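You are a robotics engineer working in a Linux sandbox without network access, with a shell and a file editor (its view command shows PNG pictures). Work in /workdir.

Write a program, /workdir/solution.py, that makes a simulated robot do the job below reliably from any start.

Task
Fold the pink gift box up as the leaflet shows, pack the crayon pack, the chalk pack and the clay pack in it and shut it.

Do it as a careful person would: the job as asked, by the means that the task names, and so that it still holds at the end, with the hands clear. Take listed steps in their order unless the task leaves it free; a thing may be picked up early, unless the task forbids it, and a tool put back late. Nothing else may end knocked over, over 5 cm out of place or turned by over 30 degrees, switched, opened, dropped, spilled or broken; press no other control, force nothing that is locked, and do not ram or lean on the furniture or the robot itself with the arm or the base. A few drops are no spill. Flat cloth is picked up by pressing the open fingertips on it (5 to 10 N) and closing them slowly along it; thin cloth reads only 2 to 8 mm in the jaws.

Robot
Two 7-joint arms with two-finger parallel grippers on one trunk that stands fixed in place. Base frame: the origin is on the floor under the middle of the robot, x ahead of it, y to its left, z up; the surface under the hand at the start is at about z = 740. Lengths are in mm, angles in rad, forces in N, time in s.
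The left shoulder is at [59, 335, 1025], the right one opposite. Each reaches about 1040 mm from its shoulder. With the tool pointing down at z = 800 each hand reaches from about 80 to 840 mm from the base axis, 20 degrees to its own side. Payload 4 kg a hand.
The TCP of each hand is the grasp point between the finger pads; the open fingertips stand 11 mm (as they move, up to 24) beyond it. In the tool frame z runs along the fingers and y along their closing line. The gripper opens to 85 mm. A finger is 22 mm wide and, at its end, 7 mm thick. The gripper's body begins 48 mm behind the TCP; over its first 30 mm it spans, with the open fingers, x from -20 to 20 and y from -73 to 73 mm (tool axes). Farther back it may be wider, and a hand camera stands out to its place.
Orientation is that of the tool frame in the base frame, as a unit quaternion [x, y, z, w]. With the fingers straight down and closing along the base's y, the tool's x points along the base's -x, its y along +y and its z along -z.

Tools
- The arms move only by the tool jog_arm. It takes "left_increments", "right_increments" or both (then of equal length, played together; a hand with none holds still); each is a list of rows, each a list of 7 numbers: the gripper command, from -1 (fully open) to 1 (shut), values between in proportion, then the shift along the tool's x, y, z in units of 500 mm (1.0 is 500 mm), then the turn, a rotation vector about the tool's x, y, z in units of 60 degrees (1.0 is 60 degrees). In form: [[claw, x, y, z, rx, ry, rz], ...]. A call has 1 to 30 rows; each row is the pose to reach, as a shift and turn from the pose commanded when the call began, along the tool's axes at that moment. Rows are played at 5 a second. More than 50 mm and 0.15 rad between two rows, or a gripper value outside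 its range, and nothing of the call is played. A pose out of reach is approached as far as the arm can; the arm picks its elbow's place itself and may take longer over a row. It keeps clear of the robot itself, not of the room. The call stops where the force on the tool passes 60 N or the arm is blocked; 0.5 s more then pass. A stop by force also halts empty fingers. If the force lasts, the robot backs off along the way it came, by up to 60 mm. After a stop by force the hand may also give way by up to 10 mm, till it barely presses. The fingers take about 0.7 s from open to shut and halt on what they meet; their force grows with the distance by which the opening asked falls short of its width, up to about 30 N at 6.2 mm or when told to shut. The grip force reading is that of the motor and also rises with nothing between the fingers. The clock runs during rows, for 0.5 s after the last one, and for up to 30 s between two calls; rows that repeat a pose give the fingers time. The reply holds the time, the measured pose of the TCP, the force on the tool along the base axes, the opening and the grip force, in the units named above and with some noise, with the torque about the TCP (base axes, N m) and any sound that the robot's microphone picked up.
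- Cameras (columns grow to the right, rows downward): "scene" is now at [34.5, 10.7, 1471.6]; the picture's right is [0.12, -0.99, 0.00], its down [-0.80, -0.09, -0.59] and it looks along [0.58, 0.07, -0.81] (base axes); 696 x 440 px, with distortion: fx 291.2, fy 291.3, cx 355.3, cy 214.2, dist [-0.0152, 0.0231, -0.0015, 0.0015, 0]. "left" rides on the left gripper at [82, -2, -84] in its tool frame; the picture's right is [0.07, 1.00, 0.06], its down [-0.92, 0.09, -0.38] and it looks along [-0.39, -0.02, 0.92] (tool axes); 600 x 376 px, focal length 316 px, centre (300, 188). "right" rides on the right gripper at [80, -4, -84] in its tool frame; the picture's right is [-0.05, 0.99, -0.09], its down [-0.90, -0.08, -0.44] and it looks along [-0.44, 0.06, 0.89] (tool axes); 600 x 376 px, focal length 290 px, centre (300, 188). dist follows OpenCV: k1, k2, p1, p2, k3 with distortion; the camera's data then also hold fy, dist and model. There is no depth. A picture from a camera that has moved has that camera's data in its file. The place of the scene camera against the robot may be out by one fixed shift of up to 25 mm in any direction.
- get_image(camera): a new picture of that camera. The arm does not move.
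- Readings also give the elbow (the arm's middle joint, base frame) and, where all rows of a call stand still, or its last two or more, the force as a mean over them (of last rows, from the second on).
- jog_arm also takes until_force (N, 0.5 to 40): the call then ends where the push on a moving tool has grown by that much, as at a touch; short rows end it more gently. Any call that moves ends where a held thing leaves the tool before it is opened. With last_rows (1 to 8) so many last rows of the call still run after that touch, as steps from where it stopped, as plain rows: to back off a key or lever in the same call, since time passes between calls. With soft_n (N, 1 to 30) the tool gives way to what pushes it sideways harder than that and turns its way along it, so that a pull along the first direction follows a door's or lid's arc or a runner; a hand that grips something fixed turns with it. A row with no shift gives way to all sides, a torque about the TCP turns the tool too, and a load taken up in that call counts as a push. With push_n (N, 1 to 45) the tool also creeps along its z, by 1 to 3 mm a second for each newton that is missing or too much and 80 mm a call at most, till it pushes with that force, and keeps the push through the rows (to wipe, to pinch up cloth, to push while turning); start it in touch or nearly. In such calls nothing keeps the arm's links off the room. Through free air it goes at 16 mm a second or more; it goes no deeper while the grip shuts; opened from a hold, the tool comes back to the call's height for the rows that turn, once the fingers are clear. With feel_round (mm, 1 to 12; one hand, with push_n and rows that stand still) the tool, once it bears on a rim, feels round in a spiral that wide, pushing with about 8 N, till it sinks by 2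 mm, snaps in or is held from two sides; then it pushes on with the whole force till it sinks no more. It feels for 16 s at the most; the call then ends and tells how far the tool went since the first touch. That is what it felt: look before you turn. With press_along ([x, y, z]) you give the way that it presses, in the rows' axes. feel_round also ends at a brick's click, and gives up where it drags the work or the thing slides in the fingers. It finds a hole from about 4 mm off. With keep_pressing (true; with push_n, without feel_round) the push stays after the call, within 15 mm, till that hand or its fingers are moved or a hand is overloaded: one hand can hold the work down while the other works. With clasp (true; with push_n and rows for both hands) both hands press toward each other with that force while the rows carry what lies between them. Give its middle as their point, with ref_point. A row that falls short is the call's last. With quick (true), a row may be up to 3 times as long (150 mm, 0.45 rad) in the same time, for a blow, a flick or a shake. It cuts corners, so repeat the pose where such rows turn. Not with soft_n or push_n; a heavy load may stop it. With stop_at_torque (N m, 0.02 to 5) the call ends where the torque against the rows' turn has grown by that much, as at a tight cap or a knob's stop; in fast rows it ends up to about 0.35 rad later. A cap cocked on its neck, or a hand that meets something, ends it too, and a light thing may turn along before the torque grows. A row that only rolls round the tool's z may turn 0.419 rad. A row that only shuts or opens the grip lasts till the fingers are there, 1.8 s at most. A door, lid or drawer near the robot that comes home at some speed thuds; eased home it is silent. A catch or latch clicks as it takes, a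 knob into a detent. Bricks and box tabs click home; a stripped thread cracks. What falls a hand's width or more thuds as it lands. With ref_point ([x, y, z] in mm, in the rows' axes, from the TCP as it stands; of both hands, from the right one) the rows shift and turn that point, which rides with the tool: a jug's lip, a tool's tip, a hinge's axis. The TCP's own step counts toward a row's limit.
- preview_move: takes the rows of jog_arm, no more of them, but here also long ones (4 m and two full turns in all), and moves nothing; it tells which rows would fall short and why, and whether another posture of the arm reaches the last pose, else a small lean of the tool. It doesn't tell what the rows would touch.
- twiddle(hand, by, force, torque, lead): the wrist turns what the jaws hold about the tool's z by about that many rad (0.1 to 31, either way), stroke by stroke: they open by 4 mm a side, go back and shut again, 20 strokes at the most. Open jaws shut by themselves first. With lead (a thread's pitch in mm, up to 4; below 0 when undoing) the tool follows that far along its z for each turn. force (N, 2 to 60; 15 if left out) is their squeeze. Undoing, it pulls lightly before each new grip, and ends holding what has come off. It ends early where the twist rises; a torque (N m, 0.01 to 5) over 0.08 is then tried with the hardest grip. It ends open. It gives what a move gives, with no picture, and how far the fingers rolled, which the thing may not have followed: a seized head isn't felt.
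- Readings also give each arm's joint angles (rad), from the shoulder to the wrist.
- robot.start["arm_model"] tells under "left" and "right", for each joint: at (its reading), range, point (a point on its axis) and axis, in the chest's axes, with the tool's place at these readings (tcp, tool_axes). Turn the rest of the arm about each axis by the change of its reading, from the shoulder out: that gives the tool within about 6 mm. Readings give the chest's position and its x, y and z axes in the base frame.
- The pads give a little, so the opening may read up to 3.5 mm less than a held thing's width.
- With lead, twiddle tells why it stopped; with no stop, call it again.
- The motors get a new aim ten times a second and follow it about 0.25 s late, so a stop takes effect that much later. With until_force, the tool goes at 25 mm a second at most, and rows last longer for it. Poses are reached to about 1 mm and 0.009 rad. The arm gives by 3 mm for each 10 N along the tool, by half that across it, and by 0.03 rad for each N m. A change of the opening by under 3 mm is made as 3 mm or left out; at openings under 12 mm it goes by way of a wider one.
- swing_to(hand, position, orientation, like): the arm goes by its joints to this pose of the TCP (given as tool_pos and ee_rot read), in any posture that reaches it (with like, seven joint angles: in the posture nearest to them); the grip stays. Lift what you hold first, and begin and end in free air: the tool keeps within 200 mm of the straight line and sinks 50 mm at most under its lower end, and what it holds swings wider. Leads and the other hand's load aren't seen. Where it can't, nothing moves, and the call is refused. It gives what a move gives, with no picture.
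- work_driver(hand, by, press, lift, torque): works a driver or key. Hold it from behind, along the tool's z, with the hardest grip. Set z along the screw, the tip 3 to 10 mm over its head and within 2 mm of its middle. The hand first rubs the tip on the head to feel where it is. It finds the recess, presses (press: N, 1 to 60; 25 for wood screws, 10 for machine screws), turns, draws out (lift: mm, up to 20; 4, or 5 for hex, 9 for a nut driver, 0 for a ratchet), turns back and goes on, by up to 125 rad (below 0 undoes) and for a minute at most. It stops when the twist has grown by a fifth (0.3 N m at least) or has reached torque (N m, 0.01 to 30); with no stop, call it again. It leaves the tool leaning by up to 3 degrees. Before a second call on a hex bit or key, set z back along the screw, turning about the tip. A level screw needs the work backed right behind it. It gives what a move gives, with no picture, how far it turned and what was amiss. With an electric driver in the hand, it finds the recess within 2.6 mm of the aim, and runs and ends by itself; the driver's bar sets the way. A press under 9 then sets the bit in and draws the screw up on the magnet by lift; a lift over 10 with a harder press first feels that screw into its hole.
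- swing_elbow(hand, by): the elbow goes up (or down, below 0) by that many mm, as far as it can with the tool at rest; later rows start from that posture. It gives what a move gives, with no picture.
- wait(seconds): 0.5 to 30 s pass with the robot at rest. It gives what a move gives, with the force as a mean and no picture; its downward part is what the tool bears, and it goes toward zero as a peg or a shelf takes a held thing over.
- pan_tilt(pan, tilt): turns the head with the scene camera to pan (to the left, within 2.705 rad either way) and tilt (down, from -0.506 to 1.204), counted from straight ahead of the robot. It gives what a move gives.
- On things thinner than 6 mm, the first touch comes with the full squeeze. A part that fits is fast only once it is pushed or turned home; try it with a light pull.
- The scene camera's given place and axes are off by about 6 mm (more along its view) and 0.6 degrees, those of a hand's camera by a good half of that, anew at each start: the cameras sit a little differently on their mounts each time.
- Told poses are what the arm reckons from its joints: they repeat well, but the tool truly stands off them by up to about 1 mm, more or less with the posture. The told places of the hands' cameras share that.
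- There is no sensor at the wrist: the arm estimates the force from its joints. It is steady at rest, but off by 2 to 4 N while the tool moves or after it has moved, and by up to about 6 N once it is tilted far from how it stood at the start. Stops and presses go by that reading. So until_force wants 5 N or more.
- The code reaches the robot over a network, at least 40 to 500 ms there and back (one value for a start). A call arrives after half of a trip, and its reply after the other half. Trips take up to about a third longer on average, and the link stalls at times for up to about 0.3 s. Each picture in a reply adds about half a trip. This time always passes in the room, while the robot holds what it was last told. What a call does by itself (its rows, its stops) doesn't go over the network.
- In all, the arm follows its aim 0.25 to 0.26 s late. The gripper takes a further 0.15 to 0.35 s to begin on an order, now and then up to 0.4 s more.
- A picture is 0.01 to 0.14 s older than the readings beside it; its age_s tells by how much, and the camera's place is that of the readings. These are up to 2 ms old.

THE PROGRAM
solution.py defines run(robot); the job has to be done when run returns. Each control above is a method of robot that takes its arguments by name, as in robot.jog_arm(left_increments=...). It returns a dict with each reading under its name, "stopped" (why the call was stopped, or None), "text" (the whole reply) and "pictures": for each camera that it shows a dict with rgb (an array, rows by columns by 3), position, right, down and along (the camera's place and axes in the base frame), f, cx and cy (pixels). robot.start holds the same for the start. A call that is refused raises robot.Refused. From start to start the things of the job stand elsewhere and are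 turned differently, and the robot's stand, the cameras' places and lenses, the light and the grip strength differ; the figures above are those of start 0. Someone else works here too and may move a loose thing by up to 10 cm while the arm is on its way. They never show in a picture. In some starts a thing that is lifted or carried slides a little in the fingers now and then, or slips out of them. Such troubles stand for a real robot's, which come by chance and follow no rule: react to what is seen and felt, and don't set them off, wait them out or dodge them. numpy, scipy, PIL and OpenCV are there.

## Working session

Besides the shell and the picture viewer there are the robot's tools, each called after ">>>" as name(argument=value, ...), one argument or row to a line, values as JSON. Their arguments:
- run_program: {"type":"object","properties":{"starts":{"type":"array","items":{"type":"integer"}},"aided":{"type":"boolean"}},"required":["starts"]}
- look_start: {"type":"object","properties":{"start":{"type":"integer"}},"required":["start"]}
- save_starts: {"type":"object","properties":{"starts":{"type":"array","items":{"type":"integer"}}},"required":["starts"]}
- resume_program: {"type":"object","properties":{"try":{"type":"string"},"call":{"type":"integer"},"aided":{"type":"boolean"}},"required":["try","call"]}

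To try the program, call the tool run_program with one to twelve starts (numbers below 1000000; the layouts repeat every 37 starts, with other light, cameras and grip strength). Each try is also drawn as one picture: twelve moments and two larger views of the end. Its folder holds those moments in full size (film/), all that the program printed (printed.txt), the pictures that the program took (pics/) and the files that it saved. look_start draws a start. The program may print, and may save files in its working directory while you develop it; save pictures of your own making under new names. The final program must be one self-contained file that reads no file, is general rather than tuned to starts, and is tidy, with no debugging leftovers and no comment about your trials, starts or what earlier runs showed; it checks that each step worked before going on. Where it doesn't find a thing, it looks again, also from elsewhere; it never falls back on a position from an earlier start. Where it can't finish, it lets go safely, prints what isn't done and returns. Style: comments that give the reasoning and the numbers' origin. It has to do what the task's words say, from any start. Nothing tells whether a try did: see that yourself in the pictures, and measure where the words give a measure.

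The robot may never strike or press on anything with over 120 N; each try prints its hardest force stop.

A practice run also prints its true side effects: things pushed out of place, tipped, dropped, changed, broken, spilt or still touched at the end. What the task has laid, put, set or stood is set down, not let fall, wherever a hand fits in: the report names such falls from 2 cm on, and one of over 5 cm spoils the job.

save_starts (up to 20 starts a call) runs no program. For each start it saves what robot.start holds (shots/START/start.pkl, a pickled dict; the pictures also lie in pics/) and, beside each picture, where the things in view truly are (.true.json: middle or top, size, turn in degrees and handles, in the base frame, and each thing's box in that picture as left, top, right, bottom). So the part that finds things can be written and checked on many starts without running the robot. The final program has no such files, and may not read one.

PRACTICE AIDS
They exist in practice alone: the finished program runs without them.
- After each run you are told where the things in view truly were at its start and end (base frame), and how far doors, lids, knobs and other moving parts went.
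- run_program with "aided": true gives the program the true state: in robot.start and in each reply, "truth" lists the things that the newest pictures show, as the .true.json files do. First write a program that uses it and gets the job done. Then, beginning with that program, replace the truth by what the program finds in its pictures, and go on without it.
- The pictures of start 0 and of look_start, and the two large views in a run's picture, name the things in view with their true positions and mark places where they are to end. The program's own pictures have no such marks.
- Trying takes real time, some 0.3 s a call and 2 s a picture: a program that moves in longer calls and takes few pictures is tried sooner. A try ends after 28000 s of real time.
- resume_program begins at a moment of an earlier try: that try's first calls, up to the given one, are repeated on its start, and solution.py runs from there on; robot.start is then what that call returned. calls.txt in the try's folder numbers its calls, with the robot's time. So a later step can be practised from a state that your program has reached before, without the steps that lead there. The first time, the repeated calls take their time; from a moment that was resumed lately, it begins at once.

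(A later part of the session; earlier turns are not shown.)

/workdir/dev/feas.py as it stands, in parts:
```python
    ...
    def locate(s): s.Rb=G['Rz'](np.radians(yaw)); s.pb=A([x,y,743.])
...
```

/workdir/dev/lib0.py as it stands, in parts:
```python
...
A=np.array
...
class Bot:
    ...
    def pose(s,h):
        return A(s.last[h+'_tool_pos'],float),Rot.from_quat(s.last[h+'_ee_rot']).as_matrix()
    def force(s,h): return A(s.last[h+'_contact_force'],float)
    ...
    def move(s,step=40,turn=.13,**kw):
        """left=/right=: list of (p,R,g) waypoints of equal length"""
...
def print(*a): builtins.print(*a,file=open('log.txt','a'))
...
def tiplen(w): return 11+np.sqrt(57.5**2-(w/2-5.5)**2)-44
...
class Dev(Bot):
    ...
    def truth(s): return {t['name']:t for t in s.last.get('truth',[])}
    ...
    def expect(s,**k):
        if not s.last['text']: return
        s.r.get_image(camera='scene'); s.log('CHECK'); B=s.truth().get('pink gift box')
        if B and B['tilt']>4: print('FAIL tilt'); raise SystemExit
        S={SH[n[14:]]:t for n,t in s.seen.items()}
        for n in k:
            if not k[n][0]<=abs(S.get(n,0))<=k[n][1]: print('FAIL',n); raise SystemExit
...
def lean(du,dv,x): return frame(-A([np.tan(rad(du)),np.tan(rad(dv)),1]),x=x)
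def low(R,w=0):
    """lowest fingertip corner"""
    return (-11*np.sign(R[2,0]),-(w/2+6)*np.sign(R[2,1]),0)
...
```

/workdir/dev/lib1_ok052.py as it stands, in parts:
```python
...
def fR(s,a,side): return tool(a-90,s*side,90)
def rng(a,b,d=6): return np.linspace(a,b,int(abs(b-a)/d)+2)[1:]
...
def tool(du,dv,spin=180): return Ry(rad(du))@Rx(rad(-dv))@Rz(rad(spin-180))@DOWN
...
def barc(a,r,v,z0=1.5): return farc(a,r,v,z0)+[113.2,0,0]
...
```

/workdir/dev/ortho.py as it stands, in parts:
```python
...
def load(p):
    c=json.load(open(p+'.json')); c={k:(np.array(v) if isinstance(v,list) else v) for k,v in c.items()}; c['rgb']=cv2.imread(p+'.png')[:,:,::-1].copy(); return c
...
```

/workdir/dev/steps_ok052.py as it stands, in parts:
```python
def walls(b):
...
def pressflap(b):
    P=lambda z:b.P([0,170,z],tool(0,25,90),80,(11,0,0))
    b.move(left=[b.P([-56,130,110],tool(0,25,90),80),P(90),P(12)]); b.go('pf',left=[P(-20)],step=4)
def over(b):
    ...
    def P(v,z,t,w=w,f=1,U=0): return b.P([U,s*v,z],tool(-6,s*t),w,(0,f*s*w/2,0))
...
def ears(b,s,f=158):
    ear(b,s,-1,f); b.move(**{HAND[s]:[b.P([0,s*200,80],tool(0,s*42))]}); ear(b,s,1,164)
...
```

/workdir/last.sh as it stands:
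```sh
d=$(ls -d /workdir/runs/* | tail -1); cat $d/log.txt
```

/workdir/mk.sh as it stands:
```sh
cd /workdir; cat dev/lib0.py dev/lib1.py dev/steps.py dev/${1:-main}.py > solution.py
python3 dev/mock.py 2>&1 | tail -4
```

```bash
cd /workdir && cat dev/maps.py dev/ortho.py; python3 dev/maps.py 0 3 11 15 24 25 28 34 19; ls v | head -30
```

```text
import sys; sys.path.insert(0,'dev')
from ortho import *
X,Y=np.meshgrid(np.arange(1150,0,-4.),np.arange(900,-600,-4.),indexing='ij')
out=[]
for s in map(int,sys.argv[1:]):
    z=json.load(open(f'shots/{s}/pics/000_scene.true.json'))['things'][0]['foot_top_z'][0]
    c=load(f'shots/{s}/pics/000_scene'); m=proj(c,np.stack([X,Y,X*0+z],-1)).astype(np.float32)
    im=cv2.remap(c['rgb'],m[...,0],m[...,1],cv2.INTER_LINEAR)[:,:,::-1].copy()
    for y in(335,-335): cv2.circle(im,(int((900-y)/4),int((1150-59)/4)),61,(0,0,255),1)
    cv2.circle(im,(int((900+335)/4),int((1150-59)/4)),183,(0,0,255),1)
    cv2.drawMarker(im,(int((900-130)/4),int((1150-470)/4)),(255,0,0),0,8)
    cv2.putText(im,str(s),(5,20),0,.7,(0,255,255),2); out.append(im)
while len(out)%5: out.append(out[0]*0)
cv2.imwrite('v/a.png',np.vstack([np.hstack(out[i:i+5]) for i in range(0,len(out),5)]))
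import json,numpy as np,cv2
def load(p):
    c=json.load(open(p+'.json')); c={k:(np.array(v) if isinstance(v,list) else v) for k,v in c.items()}; c['rgb']=cv2.imread(p+'.png')[:,:,::-1].copy(); return c
def proj(c,P):
    d=P-c['position']; z=d@c['along']; x=d@c['right']/z; y=d@c['down']/z
    if 'dist' in c:
        k1,k2,p1,p2,k3=c['dist']; r=x*x+y*y; f=1+k1*r+k2*r*r+k3*r**3
        x,y=x*f+2*p1*x*y+p2*(r+2*x*x),y*f+p1*(r+2*y*y)+2*p2*x*y
    return np.stack([c['cx']+c['f']*x,c['cy']+c.get('fy',c['f'])*y],-1)
if __name__=='__main__':
    a=np.radians(-18); u=np.array([np.cos(a),np.sin(a),0]); v=np.array([-u[1],u[0],0])
    U,V=np.meshgrid(np.arange(300,-130,-.5),np.arange(230,-230,-.5),indexing='ij')
    P=np.array([501.2,195.4,742])+U[...,None]*u+V[...,None]*v
    out=[]
    for n in ['runs/003_start0/pics/009_left','shots/0/pics/000_left']:
        c=load(n); m=proj(c,P).astype(np.float32); im=cv2.remap(c['rgb'],m[...,0],m[...,1],cv2.INTER_CUBIC)[:,:,::-1].copy()
        for x in range(-200,201,50):
            for y in range(-100,301,50): cv2.drawMarker(im,(int((230-x)*2),int((300-y)*2)),(255,0,0),0,8)
        out.append(im)
    cv2.imwrite('v/a.png',np.hstack(out))
a.png
b.png
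s.png
```

View /workdir/v/a.png

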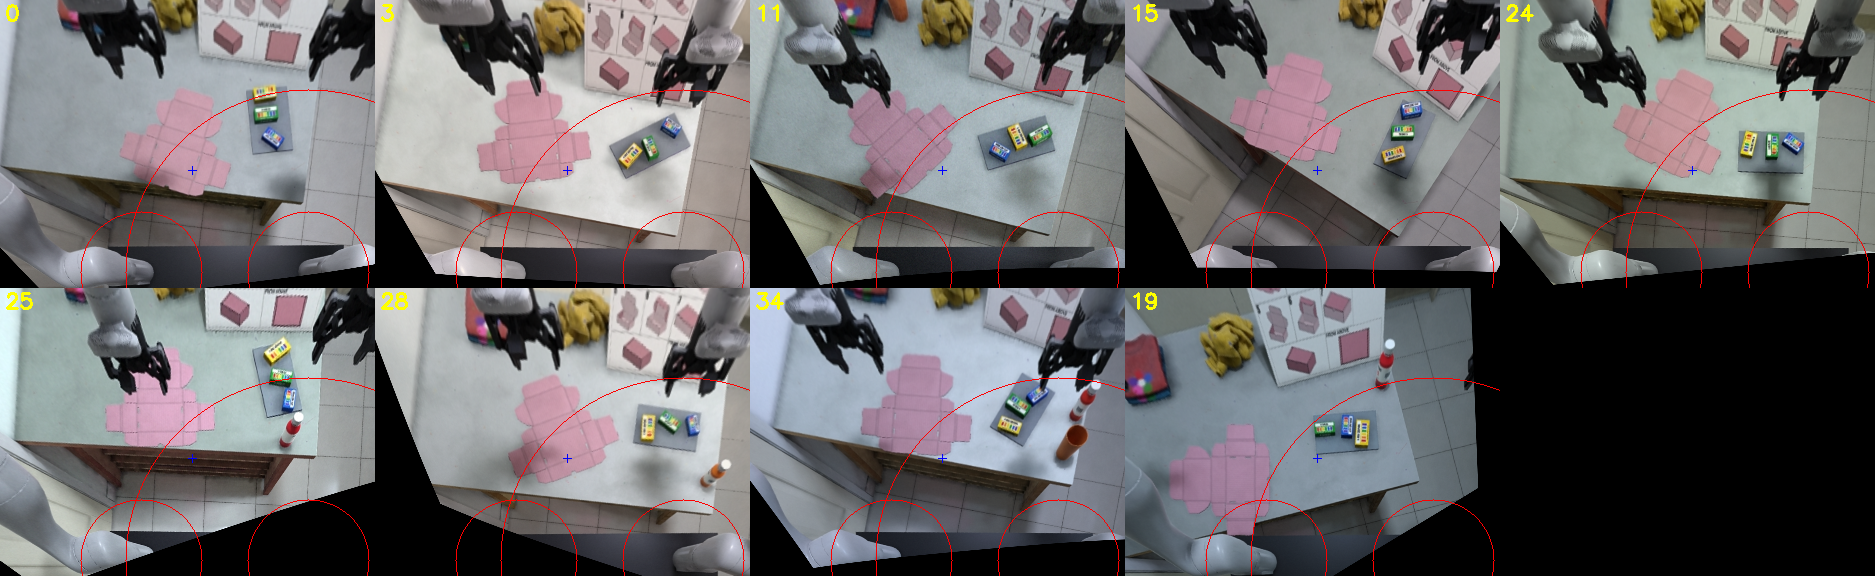

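```bash
cd /workdir
cat > dev/r2.py <<'E'
def run(robot):
    b=Dev(robot); b.locate(); z=b.pb[2]
    walls(b); print('grip',b.last['left_grasp_force']); b.expect(B=(35,90)); b.locate(); b.pb[2]=z
    pressflap(b); over(b); ears(b,-1,164)
E
sh mk.sh r2; python3 -c "
import pickle;s=pickle.load(open('shots/30/start.pkl','rb'));print(s['arm_model']['left']['range'],s['arm_model']['right']['range'],list(s))"
```

```text
mock ok 40 short in calls [] ('max left elbow y', np.float64(362.0), 'call', 22)
[[-3.05433, 3.05433], [-2.19911, 2.19911], [-3.05433, 3.05433], [0.03491, 2.53073], [-3.05433, 3.05433], [-2.04204, 2.04204], [-3.05433, 3.05433]] [[-3.05433, 3.05433], [-2.19911, 2.19911], [-3.05433, 3.05433], [0.03491, 2.53073], [-3.05433, 3.05433], [-2.04204, 2.04204], [-3.05433, 3.05433]] ['stopped', 'text', 'time_s', 'left_tool_pos', 'left_ee_rot', 'left_contact_force', 'left_wrist_torque', 'left_opening', 'left_grasp_force', 'left_joint angles', 'left_elbow', 'right_tool_pos', 'right_ee_rot', 'right_contact_force', 'right_wrist_torque', 'right_opening', 'right_grasp_force', 'right_joint angles', 'right_elbow', 'chest position', 'chest axes', 'head pan, tilt', 'pictures', 'arm_model']
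```

>>> run_program(
  starts=[67,104,141,14],
  aided=true,
)

```text
start 67: the program ran to its end; ended at 155 s after 46 calls; force stops 0; side effects: gift box left inner is still touched; picture: runs/053_start67/film.png
truly, at the start (base frame, mm): pink gift box middle [450.0, 192.0, 745.0], turned -92.0 degrees; crayon pack middle [746.0, -181.0, 758.0], turned 84.0 degrees; pink gift box inside top [454.0, 192.0, 746.0], turned -92.0 degrees; chalk pack middle [667.0, -203.0, 761.0], turned -95.0 degrees; clay pack middle [593.0, -215.0, 759.0], turned -42.0 degrees; orange paint bottle middle [447.0, -338.0, 806.0], turned -78.0 degrees; pink gift box back wall middle [536.0, 189.0, 745.0], turned to -0.0 degrees (shut 90.0, open 0.0); pink gift box lid middle [620.0, 185.0, 745.0], turned to -0.0 degrees (shut 90.0, open 0.0); pink gift box right back ear middle [530.0, 74.0, 745.0], turned to 0.0 degrees (shut 90.0, open 0.0); pink gift box left back ear middle [539.0, 303.0, 745.0], turned to 0.0 degrees (shut 90.0, open 0.0); pink gift box right outer wall middle [446.0, 69.0, 745.0], turned to -0.0 degrees (shut 90.0, open 0.0); pink gift box right lid wing middle [617.0, 82.0, 745.0], turned to 0.0 degrees (shut 90.0, open 0.0); pink gift box left outer wall middle [455.0, 314.0, 745.0], turned to -0.0 degrees (shut 90.0, open 0.0); pink gift box front wall middle [365.0, 195.0, 745.0], turned to 0.0 degrees (shut 90.0, open 0.0); pink gift box left lid wing middle [625.0, 288.0, 745.0], turned to 0.0 degrees (shut 90.0, open 0.0); pink gift box right wall top middle [444.0, 37.0, 745.0], turned to 0.0 degrees (shut 90.0, open 0.0)
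truly, at the end (base frame, mm): pink gift box middle [454.0, 194.0, 745.0], turned -92.0 degrees; crayon pack middle [746.0, -181.0, 758.0], turned 84.0 degrees; pink gift box inside top [458.0, 194.0, 746.0], turned -92.0 degrees; chalk pack middle [667.0, -203.0, 761.0], turned -95.0 degrees; pink gift box left wall top middle [461.0, 349.0, 745.0], turned to -0.6 degrees (shut 90.0, open 0.0); pink gift box left inner wall middle [462.0, 380.0, 745.0], turned to 0.7 degrees (shut 90.0, open 0.0); pink gift box left outer wall middle [460.0, 316.0, 745.0], turned to 0.0 degrees (shut 90.0, open 0.0); pink gift box right lid wing middle [526.0, 87.0, 857.0], turned to 0.0 degrees (shut 90.0, open 0.0); pink gift box left front ear middle [396.0, 311.0, 771.0], turned to -1.1 degrees (shut 90.0, open 0.0); pink gift box left back ear middle [526.0, 305.0, 771.0], turned to -13.2 degrees (shut 90.0, open 0.0); pink gift box right back ear middle [488.0, 104.0, 776.0], turned to 94.0 degrees (shut 90.0, open 0.0); pink gift box right front ear middle [412.0, 107.0, 777.0], turned to 93.6 degrees (shut 90.0, open 0.0); pink gift box right outer wall middle [449.0, 71.0, 745.0], turned to 0.0 degrees (shut 90.0, open 0.0); pink gift box right wall top middle [448.0, 39.0, 745.0], turned to -0.0 degrees (shut 90.0, open 0.0); pink gift box right inner wall middle [447.0, 7.0, 745.0], turned to -0.0 degrees (shut 90.0, open 0.0); pink gift box left lid wing middle [535.0, 294.0, 857.0], turned to -0.2 degrees (shut 90.0, open 0.0)
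truly, parts that move: pink gift box back wall turns from 90 (shut) to 0 (open) degrees: -0 at the start, -0 to 148 on the way, 79.8 at the end; pink gift box lid turns from 90 (shut) to 0 (open) degrees: -0 at the start, -0 to 0.4 on the way, 0.3 at the end; pink gift box right back ear turns from 90 (shut) to 0 (open) degrees: 0 at the start, -27.2 to 158.5 on the way, 94 at the end; pink gift box left back ear turns from 90 (shut) to 0 (open) degrees: 0 at the start, -27.8 to 0.2 on the way, -13.2 at the end; pink gift box right outer wall turns from 90 (shut) to 0 (open) degrees: -0 at the start, -0.2 to 2.2 on the way, 0 at the end; pink gift box right lid wing turns from 90 (shut) to 0 (open) degrees: 0 at the start, 0 to 0.1 on the way, 0 at the end; pink gift box left outer wall turns from 90 (shut) to 0 (open) degrees: -0 at the start, -0.4 to 2.1 on the way, 0 at the end; pink gift box front wall turns from 90 (shut) to 0 (open) degrees: 0 at the start, -10.3 to 139.4 on the way, 76.1 at the end

start 104: the program ran to its end; ended at 151 s after 46 calls; force stops 0; side effects: gift box left inner is still touched; picture: runs/053_start104/film.png
truly, at the start (base frame, mm): pink gift box middle [450.0, 192.0, 745.0], turned -92.0 degrees; crayon pack middle [746.0, -181.0, 758.0], turned 84.0 degrees; pink gift box inside top [454.0, 192.0, 746.0], turned -92.0 degrees; chalk pack middle [667.0, -203.0, 761.0], turned -95.0 degrees; clay pack middle [593.0, -215.0, 759.0], turned -42.0 degrees; pink gift box left outer wall middle [455.0, 314.0, 745.0], turned to -0.0 degrees (shut 90.0, open 0.0); pink gift box left back ear middle [539.0, 303.0, 745.0], turned to 0.0 degrees (shut 90.0, open 0.0); pink gift box back wall middle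 [536.0, 189.0, 745.0], turned to -0.0 degrees (shut 90.0, open 0.0); orange paint bottle middle [447.0, -338.0, 806.0], turned -78.0 degrees; pink gift box left wall top middle [456.0, 347.0, 745.0], turned to 0.0 degrees (shut 90.0, open 0.0); pink gift box left front ear middle [371.0, 310.0, 745.0], turned to -0.0 degrees (shut 90.0, open 0.0); pink gift box front wall middle [365.0, 195.0, 745.0], turned to 0.0 degrees (shut 90.0, open 0.0); pink gift box left inner wall middle [458.0, 378.0, 745.0], turned to 0.0 degrees (shut 90.0, open 0.0); pink gift box left lid wing middle [625.0, 288.0, 745.0], turned to 0.0 degrees (shut 90.0, open 0.0); pink gift box lid middle [620.0, 185.0, 745.0], turned to -0.0 degrees (shut 90.0, open 0.0); pink gift box right inner wall middle [443.0, 5.0, 745.0], turned to 0.0 degrees (shut 90.0, open 0.0)
truly, at the end (base frame, mm): pink gift box middle [454.0, 194.0, 745.0], turned -92.0 degrees; crayon pack middle [746.0, -181.0, 758.0], turned 84.0 degrees; pink gift box inside top [458.0, 194.0, 746.0], turned -92.0 degrees; chalk pack middle [667.0, -203.0, 761.0], turned -95.0 degrees; pink gift box left wall top middle [459.0, 349.0, 745.0], turned to -0.7 degrees (shut 90.0, open 0.0); pink gift box left inner wall middle [460.0, 380.0, 745.0], turned to 0.7 degrees (shut 90.0, open 0.0); pink gift box left outer wall middle [458.0, 316.0, 745.0], turned to 0.0 degrees (shut 90.0, open 0.0); pink gift box right lid wing middle [530.0, 88.0, 856.0], turned to 0.1 degrees (shut 90.0, open 0.0); pink gift box left front ear middle [394.0, 311.0, 771.0], turned to -1.0 degrees (shut 90.0, open 0.0); pink gift box left back ear middle [526.0, 306.0, 771.0], turned to -13.1 degrees (shut 90.0, open 0.0); pink gift box right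 back ear middle [489.0, 104.0, 777.0], turned to 93.7 degrees (shut 90.0, open 0.0); pink gift box right front ear middle [412.0, 107.0, 778.0], turned to 94.4 degrees (shut 90.0, open 0.0); pink gift box right wall top middle [450.0, 39.0, 745.0], turned to 0.0 degrees (shut 90.0, open 0.0); pink gift box right outer wall middle [451.0, 71.0, 745.0], turned to -0.0 degrees (shut 90.0, open 0.0); pink gift box right inner wall middle [449.0, 7.0, 745.0], turned to 0.0 degrees (shut 90.0, open 0.0); pink gift box left lid wing middle [537.0, 295.0, 856.0], turned to -0.2 degrees (shut 90.0, open 0.0)
truly, parts that move: pink gift box left outer wall turns from 90 (shut) to 0 (open) degrees: -0 at the start, -0.2 to 2.5 on the way, 0 at the end; pink gift box left back ear turns from 90 (shut) to 0 (open) degrees: 0 at the start, -27.8 to 0.3 on the way, -13.1 at the end; pink gift box back wall turns from 90 (shut) to 0 (open) degrees: -0 at the start, -0 to 137.4 on the way, 78.4 at the end; pink gift box left wall top turns from 90 (shut) to 0 (open) degrees: 0 at the start, -0.7 to 0 on the way, -0.7 at the end; pink gift box left front ear turns from 90 (shut) to 0 (open) degrees: -0 at the start, -6.8 to -0 on the way, -1 at the end; pink gift box front wall turns from 90 (shut) to 0 (open) degrees: 0 at the start, -9.8 to 139.7 on the way, 75.8 at the end; pink gift box left inner wall turns from 90 (shut) to 0 (open) degrees: 0 at the start, 0 to 0.7 on the way, 0.7 at the end; pink gift box left lid wing turns from 90 (shut) to 0 (open) degrees: 0 at the start, -0.2 to 0.1 on the way, -0.2 at the end

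start 141: the program ran to its end; ended at 77 s after 23 calls; force stops 0; side effects: none; picture: runs/053_start141/film.png
truly, at the start (base frame, mm): pink gift box middle [450.0, 192.0, 745.0], turned -92.0 degrees; crayon pack middle [746.0, -181.0, 758.0], turned 84.0 degrees; pink gift box inside top [454.0, 192.0, 746.0], turned -92.0 degrees; chalk pack middle [667.0, -203.0, 761.0], turned -95.0 degrees; clay pack middle [593.0, -215.0, 759.0], turned -42.0 degrees; orange paint bottle middle [447.0, -338.0, 806.0], turned -78.0 degrees; pink gift box front wall middle [365.0, 195.0, 745.0], turned to 0.0 degrees (shut 90.0, open 0.0); pink gift box right outer wall middle [446.0, 69.0, 745.0], turned to -0.0 degrees (shut 90.0, open 0.0); pink gift box back wall middle [536.0, 189.0, 745.0], turned to -0.0 degrees (shut 90.0, open 0.0); pink gift box right front ear middle [362.0, 80.0, 745.0], turned to -0.0 degrees (shut 90.0, open 0.0); pink gift box right wall top middle [444.0, 37.0, 745.0], turned to 0.0 degrees (shut 90.0, open 0.0); pink gift box left outer wall middle [455.0, 314.0, 745.0], turned to -0.0 degrees (shut 90.0, open 0.0); pink gift box right back ear middle [530.0, 74.0, 745.0], turned to 0.0 degrees (shut 90.0, open 0.0); pink gift box left front ear middle [371.0, 310.0, 745.0], turned to -0.0 degrees (shut 90.0, open 0.0); pink gift box right inner wall middle [443.0, 5.0, 745.0], turned to 0.0 degrees (shut 90.0, open 0.0); pink gift box left back ear middle [539.0, 303.0, 745.0], turned to 0.0 degrees (shut 90.0, open 0.0)
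truly, at the end (base frame, mm): pink gift box middle [451.0, 192.0, 745.0], turned -92.0 degrees; crayon pack middle [746.0, -181.0, 758.0], turned 84.0 degrees; pink gift box inside top [455.0, 192.0, 746.0], turned -92.0 degrees; chalk pack middle [667.0, -203.0, 761.0], turned -95.0 degrees; clay pack middle [593.0, -215.0, 759.0], turned -42.0 degrees; pink gift box left front ear middle [371.0, 310.0, 745.0], turned to 0.0 degrees (shut 90.0, open 0.0); pink gift box left outer wall middle [455.0, 314.0, 745.0], turned to 0.0 degrees (shut 90.0, open 0.0); pink gift box front wall middle [365.0, 195.0, 745.0], turned to -0.1 degrees (shut 90.0, open 0.0); pink gift box right inner wall middle [443.0, 5.0, 745.0], turned to -0.0 degrees (shut 90.0, open 0.0); pink gift box left wall top middle [457.0, 347.0, 745.0], turned to -0.0 degrees (shut 90.0, open 0.0); pink gift box right wall top middle [444.0, 37.0, 745.0], turned to -0.0 degrees (shut 90.0, open 0.0); pink gift box right back ear middle [530.0, 74.0, 745.0], turned to 0.0 degrees (shut 90.0, open 0.0); pink gift box left inner wall middle [458.0, 379.0, 745.0], turned to -0.0 degrees (shut 90.0, open 0.0); pink gift box right outer wall middle [446.0, 70.0, 745.0], turned to 0.0 degrees (shut 90.0, open 0.0); pink gift box right lid wing middle [617.0, 82.0, 745.0], turned to 0.0 degrees (shut 90.0, open 0.0); pink gift box left back ear middle [539.0, 303.0, 745.0], turned to 0.0 degrees (shut 90.0, open 0.0)
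truly, parts that move: pink gift box front wall turns from 90 (shut) to 0 (open) degrees: 0 at the start, -0.1 to 0 on the way, -0.1 at the end; pink gift box right outer wall turns from 90 (shut) to 0 (open) degrees: -0 at the start, -0 to -0 on the way, 0 at the end; pink gift box back wall turns from 90 (shut) to 0 (open) degrees: -0 at the start, -0 to -0 on the way, 0 at the end; pink gift box right front ear turns from 90 (shut) to 0 (open) degrees: -0 at the start, -0 to -0 on the way, 0 at the end; pink gift box right wall top turns from 90 (shut) to 0 (open) degrees: 0 at the start, 0 to 0 on the way, -0 at the end; pink gift box left outer wall turns from 90 (shut) to 0 (open) degrees: -0 at the start, -0 to -0 on the way, 0 at the end; pink gift box right back ear turns from 90 (shut) to 0 (open) degrees: 0 at the start, 0 to 0 on the way, 0 at the end; pink gift box left front ear turns from 90 (shut) to 0 (open) degrees: -0 at the start, -0 to -0 on the way, 0 at the end

start 14: the program ran to its end; ended at 154 s after 46 calls; force stops 0; side effects: gift box left inner is still touched; picture: runs/053_start14/film.png
truly, at the start (base frame, mm): pink gift box middle [455.0, 230.0, 743.0], turned -92.0 degrees; crayon pack middle [568.0, -146.0, 757.0], turned -71.0 degrees; pink gift box inside top [459.0, 230.0, 745.0], turned -92.0 degrees; chalk pack middle [482.0, -165.0, 759.0], turned -133.0 degrees; clay pack middle [394.0, -209.0, 758.0], turned 105.0 degrees; pink gift box back wall middle [541.0, 226.0, 743.0], turned to -0.0 degrees (shut 90.0, open 0.0); gift board middle [490.0, -175.0, 745.0], turned 111.0 degrees; pink gift box right back ear middle [534.0, 112.0, 743.0], turned to 0.0 degrees (shut 90.0, open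 0.0); pink gift box right outer wall middle [450.0, 107.0, 743.0], turned to -0.0 degrees (shut 90.0, open 0.0); pink gift box lid middle [624.0, 223.0, 743.0], turned to -0.0 degrees (shut 90.0, open 0.0); pink gift box front wall middle [370.0, 233.0, 743.0], turned to 0.0 degrees (shut 90.0, open 0.0); pink gift box left back ear middle [544.0, 341.0, 743.0], turned to 0.0 degrees (shut 90.0, open 0.0); pink gift box left outer wall middle [460.0, 352.0, 743.0], turned to -0.0 degrees (shut 90.0, open 0.0); pink gift box right wall top middle [449.0, 75.0, 743.0], turned to 0.0 degrees (shut 90.0, open 0.0); pink gift box right lid wing middle [621.0, 120.0, 743.0], turned to 0.0 degrees (shut 90.0, open 0.0); pink gift box right front ear middle [366.0, 119.0, 743.0], turned to -0.0 degrees (shut 90.0, open 0.0)
truly, at the end (base frame, mm): pink gift box middle [459.0, 233.0, 743.0], turned -92.0 degrees; crayon pack middle [568.0, -146.0, 757.0], turned -71.0 degrees; pink gift box inside top [463.0, 233.0, 745.0], turned -92.0 degrees; chalk pack middle [482.0, -165.0, 759.0], turned -133.0 degrees; clay pack middle [394.0, -209.0, 758.0], turned 105.0 degrees; pink gift box left wall top middle [464.0, 388.0, 743.0], turned to -0.6 degrees (shut 90.0, open 0.0); pink gift box left inner wall middle [466.0, 419.0, 743.0], turned to 0.7 degrees (shut 90.0, open 0.0); pink gift box left outer wall middle [463.0, 355.0, 743.0], turned to -0.0 degrees (shut 90.0, open 0.0); pink gift box right lid wing middle [529.0, 127.0, 856.0], turned to 0.0 degrees (shut 90.0, open 0.0); pink gift box left front ear middle [400.0, 350.0, 770.0], turned to -1.0 degrees (shut 90.0, open 0.0); pink gift box left back ear middle [529.0, 344.0, 770.0], turned to -13.2 degrees (shut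 90.0, open 0.0); pink gift box right back ear middle [492.0, 144.0, 775.0], turned to 94.9 degrees (shut 90.0, open 0.0); pink gift box right front ear middle [417.0, 146.0, 776.0], turned to 93.9 degrees (shut 90.0, open 0.0); pink gift box right outer wall middle [454.0, 110.0, 743.0], turned to -0.0 degrees (shut 90.0, open 0.0); pink gift box right wall top middle [453.0, 78.0, 743.0], turned to 0.0 degrees (shut 90.0, open 0.0); pink gift box right inner wall middle [451.0, 46.0, 743.0], turned to 0.0 degrees (shut 90.0, open 0.0)
truly, parts that move: pink gift box back wall turns from 90 (shut) to 0 (open) degrees: -0 at the start, -0 to 147.7 on the way, 80.8 at the end; pink gift box right back ear turns from 90 (shut) to 0 (open) degrees: 0 at the start, -26.5 to 159 on the way, 94.9 at the end; pink gift box right outer wall turns from 90 (shut) to 0 (open) degrees: -0 at the start, -1.3 to 2.5 on the way, -0 at the end; pink gift box lid turns from 90 (shut) to 0 (open) degrees: -0 at the start, -0 to 0.4 on the way, 0.3 at the end; pink gift box front wall turns from 90 (shut) to 0 (open) degrees: 0 at the start, -10.2 to 139.6 on the way, 77.2 at the end; pink gift box left back ear turns from 90 (shut) to 0 (open) degrees: 0 at the start, -27.8 to 0.2 on the way, -13.2 at the end; pink gift box left outer wall turns from 90 (shut) to 0 (open) degrees: -0 at the start, -0.2 to 2.4 on the way, -0 at the end; pink gift box right wall top turns from 90 (shut) to 0 (open) degrees: 0 at the start, 0 to 0 on the way, 0 at the end
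```

```bash
cd /workdir && for d in $(ls -d runs/* | tail -4); do echo $d; grep -E '^(lift|in|book|back|let|w |off|FAIL|ABORT|  S)' $d/log.txt | sed 's/ E[0-9]*,[0-9]*//' | cut -c1-125; done
```

```text
runs/053_start104
lift 24s box[14, 2, 35] y-2 t36 B=35 F=7 RO=2 LO=2 |l -44,26,113 F-9,-1,5 w61.6 |r 89,11,11 F-0,-3,25 w0.0
in 29s box[4, 1, 10] y-2 t8  |l -74,25,12 F-7,-1,1 w61.2 |r 89,11,10 F-0,-3,25 w0.0
book 43s box[89, 1, 50] y-2 t122 F=-10 LO=-0 RO=-1 B=122 |l 130,24,125 F4,-3,14 w3.2 |r 86,-241,49 F2,1,3 w0.0
back 57s box[0, 2, 2] y-2 t0 F=90 B=60 |l -57,25,30 F-0,-2,4 w3.2 |r 86,-241,49 F2,1,3 w0.0
let 72s box[1, 2, 2] y-2 t0  |l -65,66,82 F-1,-3,1 w24.0 |r 86,-241,49 F2,0,3 w0.0
w 99s box[0, 0, 2] y-2 t0 rbe=-26 lbe=-28 |l 1,160,6 F-4,-4,45 w84.8 |r 29,-74,30 F4,-4,28 w0.0
off 104s box[0, 0, 2] y-2 t0 lbe=-13 rbe=-12 |l 1,160,6 F-4,-4,46 w84.8 |r 93,-183,48 F0,2,4 w0.0
off 128s box[0, 0, 2] y-2 t0 rfe=94 |l 1,160,6 F-4,-3,47 w84.8 |r -24,-123,85 F2,2,0 w0.0
off 151s box[0, 0, 2] y-2 t0 rbe=94 |l 1,161,7 F-4,-3,47 w85.2 |r 23,-121,85 F2,2,-1 w0.0
runs/053_start14
  SHORT left 18.7 0.024 [0.384, 0.436, 0.148, 2.527, 0.248, -0.051, -2.044]
lift 26s box[15, 2, 35] y-2 t36 B=35 F=6 |l -42,25,114 F-8,0,3 w62.1 |r 90,10,10 F1,-3,18 w0.0
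  SHORT left 25.9 0.008 [-0.525, 1.225, -1.501, 2.527, -1.475, -1.351, -0.417]
in 31s box[5, 1, 10] y-2 t9 LO=2 |l -94,24,21 F-1,1,-0 w60.5 |r 89,10,9 F0,-3,18 w0.0
book 46s box[87, 3, 49] y-2 t123 F=-10 LO=-0 RO=-1 B=122 |l 129,26,125 F2,0,12 w3.2 |r 86,-241,48 F-0,-1,-2 w0.0
back 60s box[1, 2, 1] y-2 t0 F=89 B=61 |l -56,25,31 F-1,-1,6 w3.2 |r 86,-241,48 F-0,-1,-1 w0.0
let 76s box[0, 3, 1] y-2 t0  |l -66,65,83 F-2,0,1 w24.0 |r 85,-241,48 F-0,-1,-1 w0.0
w 104s box[0, 0, 1] y-2 t0 rbe=-26 lbe=-28 B=148 |l 1,160,6 F-5,-3,43 w86.1 |r 29,-74,28 F3,-1,22 w0.0
off 108s box[0, 0, 1] y-2 t0 lbe=-13 rbe=-12 |l 1,160,6 F-5,-3,43 w86.1 |r 93,-185,49 F-0,1,-1 w0.0
off 131s box[0, 0, 1] y-2 t0 rfe=94 |l 2,160,6 F-5,-3,43 w86.1 |r -23,-124,84 F-1,-1,0 w0.0
off 154s box[1, 0, 1] y-2 t0 rbe=95 |l 2,161,6 F-5,-3,43 w86.1 |r 24,-122,85 F-1,0,0 w0.0
runs/053_start141
lift 24s box[1, 0, 2] y-2 t0  |l -38,25,115 F-3,-1,-3 w60.5 |r 86,9,8 F-5,-5,21 w0.0
in 30s box[1, 0, 2] y-2 t0  |l -70,26,12 F-2,2,-3 w60.5 |r 86,9,8 F-5,-5,20 w0.0
book 46s box[-2, 0, 2] y-2 t0  |l 127,25,117 F-4,-3,-2 w0.0 |r 85,-240,49 F-1,2,-1 w0.0
back 60s box[-2, 0, 2] y-2 t0  |l -57,26,29 F-4,-3,-1 w0.0 |r 85,-240,49 F-1,1,-1 w0.0
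let 76s box[-2, 0, 2] y-2 t0  |l -66,66,83 F-4,-2,-2 w23.9 |r 85,-240,49 F-2,2,-2 w0.0
FAIL B
runs/053_start67
lift 24s box[15, 2, 35] y-2 t36 B=36 F=7 |l -43,26,114 F-7,1,3 w62.0 |r 89,10,9 F-3,-3,23 w0.0
in 29s box[5, 1, 10] y-2 t8 B=8 LO=2 |l -74,25,12 F-6,1,0 w61.6 |r 89,10,8 F-3,-3,22 w0.0
book 45s box[87, 1, 50] y-3 t123 F=-10 LO=-0 RO=-0 B=122 |l 129,24,124 F2,-1,10 w3.2 |r 85,-241,49 F-2,0,2 w0.0
back 59s box[1, 1, 2] y-2 t0 F=89 B=61 |l -57,25,31 F-0,1,7 w3.2 |r 85,-241,49 F-2,-0,1 w0.0
let 75s box[1, 2, 2] y-2 t0  |l -66,66,83 F1,0,0 w23.9 |r 85,-241,49 F-2,-1,1 w0.0
w 103s box[0, 0, 2] y-3 t0 rbe=-27 lbe=-28 B=148 |l 1,160,6 F-5,-2,42 w86.8 |r 28,-73,28 F2,-0,24 w0.0
off 108s box[0, 0, 2] y-2 t0 lbe=-13 rbe=-13 |l 2,160,6 F-5,-2,43 w86.8 |r 93,-185,48 F-2,0,1 w0.0
off 131s box[0, 0, 2] y-2 t0 rfe=94 |l 2,161,6 F-5,-2,42 w86.8 |r -24,-124,85 F-2,-0,-0 w0.0
off 155s box[0, 0, 2] y-2 t0 rbe=94 |l 2,161,6 F-5,-2,42 w86.8 |r 23,-121,85 F-1,2,1 w0.0
```

```bash
cd /workdir && for d in $(ls -d runs/* | tail -4); do grep -E '^(push|grip)' $d/log.txt | cut -c1-125; done; head -8 runs/053_start141/calls.txt
```

```text
push 20s box[2, 1, 2] y-2 t0  |l -83,25,9 F-9,0,6 w61.6 |r 86,10,10 F-3,-5,27 w0.0 E240,1383
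grip 0.1
push 22s box[2, 1, 1] y-2 t0  |l -81,25,9 F-9,1,2 w62.1 |r 87,9,9 F-0,-5,20 w0.0 E546,1143
grip 0.0
push 20s box[1, 0, 2] y-2 t0  |l -80,25,10 F-9,-1,8 w61.6 |r 86,9,8 F-5,-5,21 w0.0 E244,1384
grip 0.1
push 20s box[2, 1, 2] y-2 t0  |l -83,25,8 F-7,2,5 w62.4 |r 87,9,9 F-5,-4,24 w0.0 E246,1382
grip 0.1
1 6.7 s jog_arm
2 9.3 s jog_arm
3 13.4 s jog_arm
4 15.3 s jog_arm
5 18.1 s jog_arm
6 19.8 s jog_arm
7 24.0 s jog_arm
8 27.2 s jog_arm
```

```bash
cd /workdir && cat > dev/r2.py <<'E'
def run(robot):
    b=Dev(robot); b.locate(); w=60; loc=(0,-w/2,0); V=25; L=170.8
    RV=lambda t:fR(1,90-t,0)
    H=lean(35,-45,[0,1,0]); hold=lambda z,v=0:b.P([86,v,z],H,0,low(H))
    b.move(left=[b.P([-60,60,200],tool(0,0,a),w) for a in rng(-180,90,60)])
    b.move(left=[b.P([-125,60,150],RV(7),w,loc)],right=[hold(150,-120)])
    b.move(left=[b.P([-122,V,10],RV(15),w,loc)],right=[hold(20)])
    b.move(right=[hold(-20)],step=4)
    for t in (15,10,5,0,-5):
        for z0,du in((0,9),(0,6),(-2,9)):
            b.move(left=[b.P([-122,V,8],RV(t),w,loc),b.P([-122,V,z0],RV(t),w,loc),b.P(barc(0,L-du,V,z0),RV(t),w,loc)],step=5)
            p,R=b.pose('left'); c=b.Rb.T@(p+R@(A(loc)+[0,0,tiplen(w)])-b.pb); F=b.force('left')
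            b.move(left=[b.P(barc(a,L-du,V,1.5),RV(t),w,loc) for a in rng(0,7,2.5)])
            T=b.truth(); print(t,z0,du,c.round(1),F,'tilt',T['pink gift box']['tilt'],b.force('left'))
            b.move(left=[b.P([-118,V,8],RV(t),w,loc)],step=8)
E
sh mk.sh r2
```

```text
mock ok 50 short in calls [(6, 'l')] ('max left elbow y', np.float64(346.0), 'call', 1)
```

>>> run_program(
  starts=[141],
  aided=true,
)

```text
start 141: the program ran to its end; ended at 100 s after 53 calls; force stops 0; side effects: gift box back is still touched; picture: runs/054_start141/film.png
truly, at the start (base frame, mm): pink gift box middle [450.0, 192.0, 745.0], turned -92.0 degrees; crayon pack middle [746.0, -181.0, 758.0], turned 84.0 degrees; pink gift box inside top [454.0, 192.0, 746.0], turned -92.0 degrees; chalk pack middle [667.0, -203.0, 761.0], turned -95.0 degrees; clay pack middle [593.0, -215.0, 759.0], turned -42.0 degrees; orange paint bottle middle [447.0, -338.0, 806.0], turned -78.0 degrees; pink gift box front wall middle [365.0, 195.0, 745.0], turned to 0.0 degrees (shut 90.0, open 0.0); pink gift box right outer wall middle [446.0, 69.0, 745.0], turned to -0.0 degrees (shut 90.0, open 0.0); pink gift box back wall middle [536.0, 189.0, 745.0], turned to -0.0 degrees (shut 90.0, open 0.0); pink gift box right front ear middle [362.0, 80.0, 745.0], turned to -0.0 degrees (shut 90.0, open 0.0); pink gift box right wall top middle [444.0, 37.0, 745.0], turned to 0.0 degrees (shut 90.0, open 0.0); pink gift box left outer wall middle [455.0, 314.0, 745.0], turned to -0.0 degrees (shut 90.0, open 0.0); pink gift box right back ear middle [530.0, 74.0, 745.0], turned to 0.0 degrees (shut 90.0, open 0.0); pink gift box left front ear middle [371.0, 310.0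, 745.0], turned to -0.0 degrees (shut 90.0, open 0.0); pink gift box right inner wall middle [443.0, 5.0, 745.0], turned to 0.0 degrees (shut 90.0, open 0.0); pink gift box left back ear middle [539.0, 303.0, 745.0], turned to 0.0 degrees (shut 90.0, open 0.0)
truly, at the end (base frame, mm): pink gift box middle [456.0, 195.0, 745.0], turned -93.0 degrees; crayon pack middle [746.0, -181.0, 758.0], turned 84.0 degrees; pink gift box inside top [460.0, 195.0, 746.0], turned -93.0 degrees; chalk pack middle [667.0, -203.0, 761.0], turned -95.0 degrees; clay pack middle [593.0, -215.0, 759.0], turned -42.0 degrees; pink gift box back wall middle [541.0, 190.0, 745.0], turned to -0.0 degrees (shut 90.0, open 0.0); pink gift box front wall middle [370.0, 199.0, 745.0], turned to -0.0 degrees (shut 90.0, open 0.0); pink gift box lid middle [625.0, 186.0, 745.0], turned to 0.0 degrees (shut 90.0, open 0.0); pink gift box left front ear middle [377.0, 314.0, 745.0], turned to 0.0 degrees (shut 90.0, open 0.0); pink gift box right back ear middle [534.0, 76.0, 745.0], turned to 0.1 degrees (shut 90.0, open 0.0); pink gift box left back ear middle [545.0, 305.0, 745.0], turned to 0.1 degrees (shut 90.0, open 0.0); pink gift box right lid wing middle [620.0, 83.0, 745.0], turned to 0.1 degrees (shut 90.0, open 0.0); pink gift box left lid wing middle [631.0, 289.0, 745.0], turned to 0.1 degrees (shut 90.0, open 0.0); pink gift box right front ear middle [366.0, 84.0, 745.0], turned to 0.0 degrees (shut 90.0, open 0.0); pink gift box left outer wall middle [462.0, 317.0, 745.0], turned to 0.6 degrees (shut 90.0, open 0.0); pink gift box right outer wall middle [449.0, 72.0, 745.0], turned to 0.6 degrees (shut 90.0, open 0.0)
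truly, parts that move: pink gift box front wall turns from 90 (shut) to 0 (open) degrees: 0 at the start, -0.1 to 2.5 on the way, -0 at the end; pink gift box right outer wall turns from 90 (shut) to 0 (open) degrees: -0 at the start, -0 to 1.1 on the way, 0.6 at the end; pink gift box back wall turns from 90 (shut) to 0 (open) degrees: -0 at the start, -0 to 6.4 on the way, -0 at the end; pink gift box right front ear turns from 90 (shut) to 0 (open) degrees: -0 at the start, -0 to -0 on the way, 0 at the end; pink gift box right wall top turns from 90 (shut) to 0 (open) degrees: 0 at the start, 0 to 0 on the way, 0 at the end; pink gift box left outer wall turns from 90 (shut) to 0 (open) degrees: -0 at the start, -0 to 1.1 on the way, 0.6 at the end; pink gift box right back ear turns from 90 (shut) to 0 (open) degrees: 0 at the start, 0 to 0.1 on the way, 0.1 at the end; pink gift box left front ear turns from 90 (shut) to 0 (open) degrees: -0 at the start, -0 to -0 on the way, 0 at the end
```

```bash
cd /workdir && sh last.sh
```

```text
15 0 9 [-109.7   25.2    2.5] [-9.8 -0.5  6.5] tilt 0 [-0.2  0.5 -2. ]
15 0 6 [-111.4   24.9    2.2] [-5.9 -1.3  5.1] tilt 0 [-1.2  0.6 -0.9]
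15 -2 9 [-111.8   25.9    0.2] [-11.1  -0.2   8.3] tilt 6 [-10.3   2.5  -4.6]
10 0 9 [-1.102e+02  2.610e+01  1.000e-01] [-10.1   0.5   2.3] tilt 6 [-7.1  1.7 -2.4]
10 0 6 [-110.2   25.8    0. ] [-6.6  1.1  1.3] tilt 6 [-6.2  2.2 -3.2]
10 -2 9 [-110.7   25.4   -0.2] [-9.8 -1.4 10.4] tilt 6 [-7.9 -0.1 -2.3]
5 0 9 [-109.7   25.2   -0.5] [-9.   1.5  1.1] tilt 6 [-7.4  1.7 -2.5]
5 0 6 [-109.9   25.    -0.2] [-5.3 -0.1 -1.4] tilt 6 [-3.5  1.1 -4. ]
5 -2 9 [-109.5   25.5   -0.4] [-6.4  0.5  3. ] tilt 6 [-9.2  1.7 -2.4]
  STOP stopped in row 3 (left hand): the held thing left the tool; the commanded pose is now the measured one
0 0 9 [-110.2   25.1    0.3] [-9.7  2.3  2.7] tilt 0 [-1.3  0.1 -0.8]
0 0 6 [-108.7   24.8    2.1] [-3.8 -1.5  3.1] tilt 0 [-2.9 -0.3 -2.2]
  STOP stopped in row 3 (left hand): the held thing left the tool; the commanded pose is now the measured one
0 -2 9 [-109.8   24.7   -0.3] [-10.2   1.5   3.2] tilt 6 [-7.2  2.6 -3.5]
-5 0 9 [-107.2   24.6    2.9] [-5.7 -0.2  3.8] tilt 0 [-1.1 -1.  -2.1]
-5 0 6 [-108.9   25.2    2.1] [-2.9  1.2  3.7] tilt 0 [-1.3 -1.5 -0.6]
  STOP stopped in row 3 (left hand): the held thing left the tool; the commanded pose is now the measured one
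-5 -2 9 [-108.1   24.7    2.1] [-8.9 -1.8  8.6] tilt 0 [-1.4 -1.6 -1.8]
```

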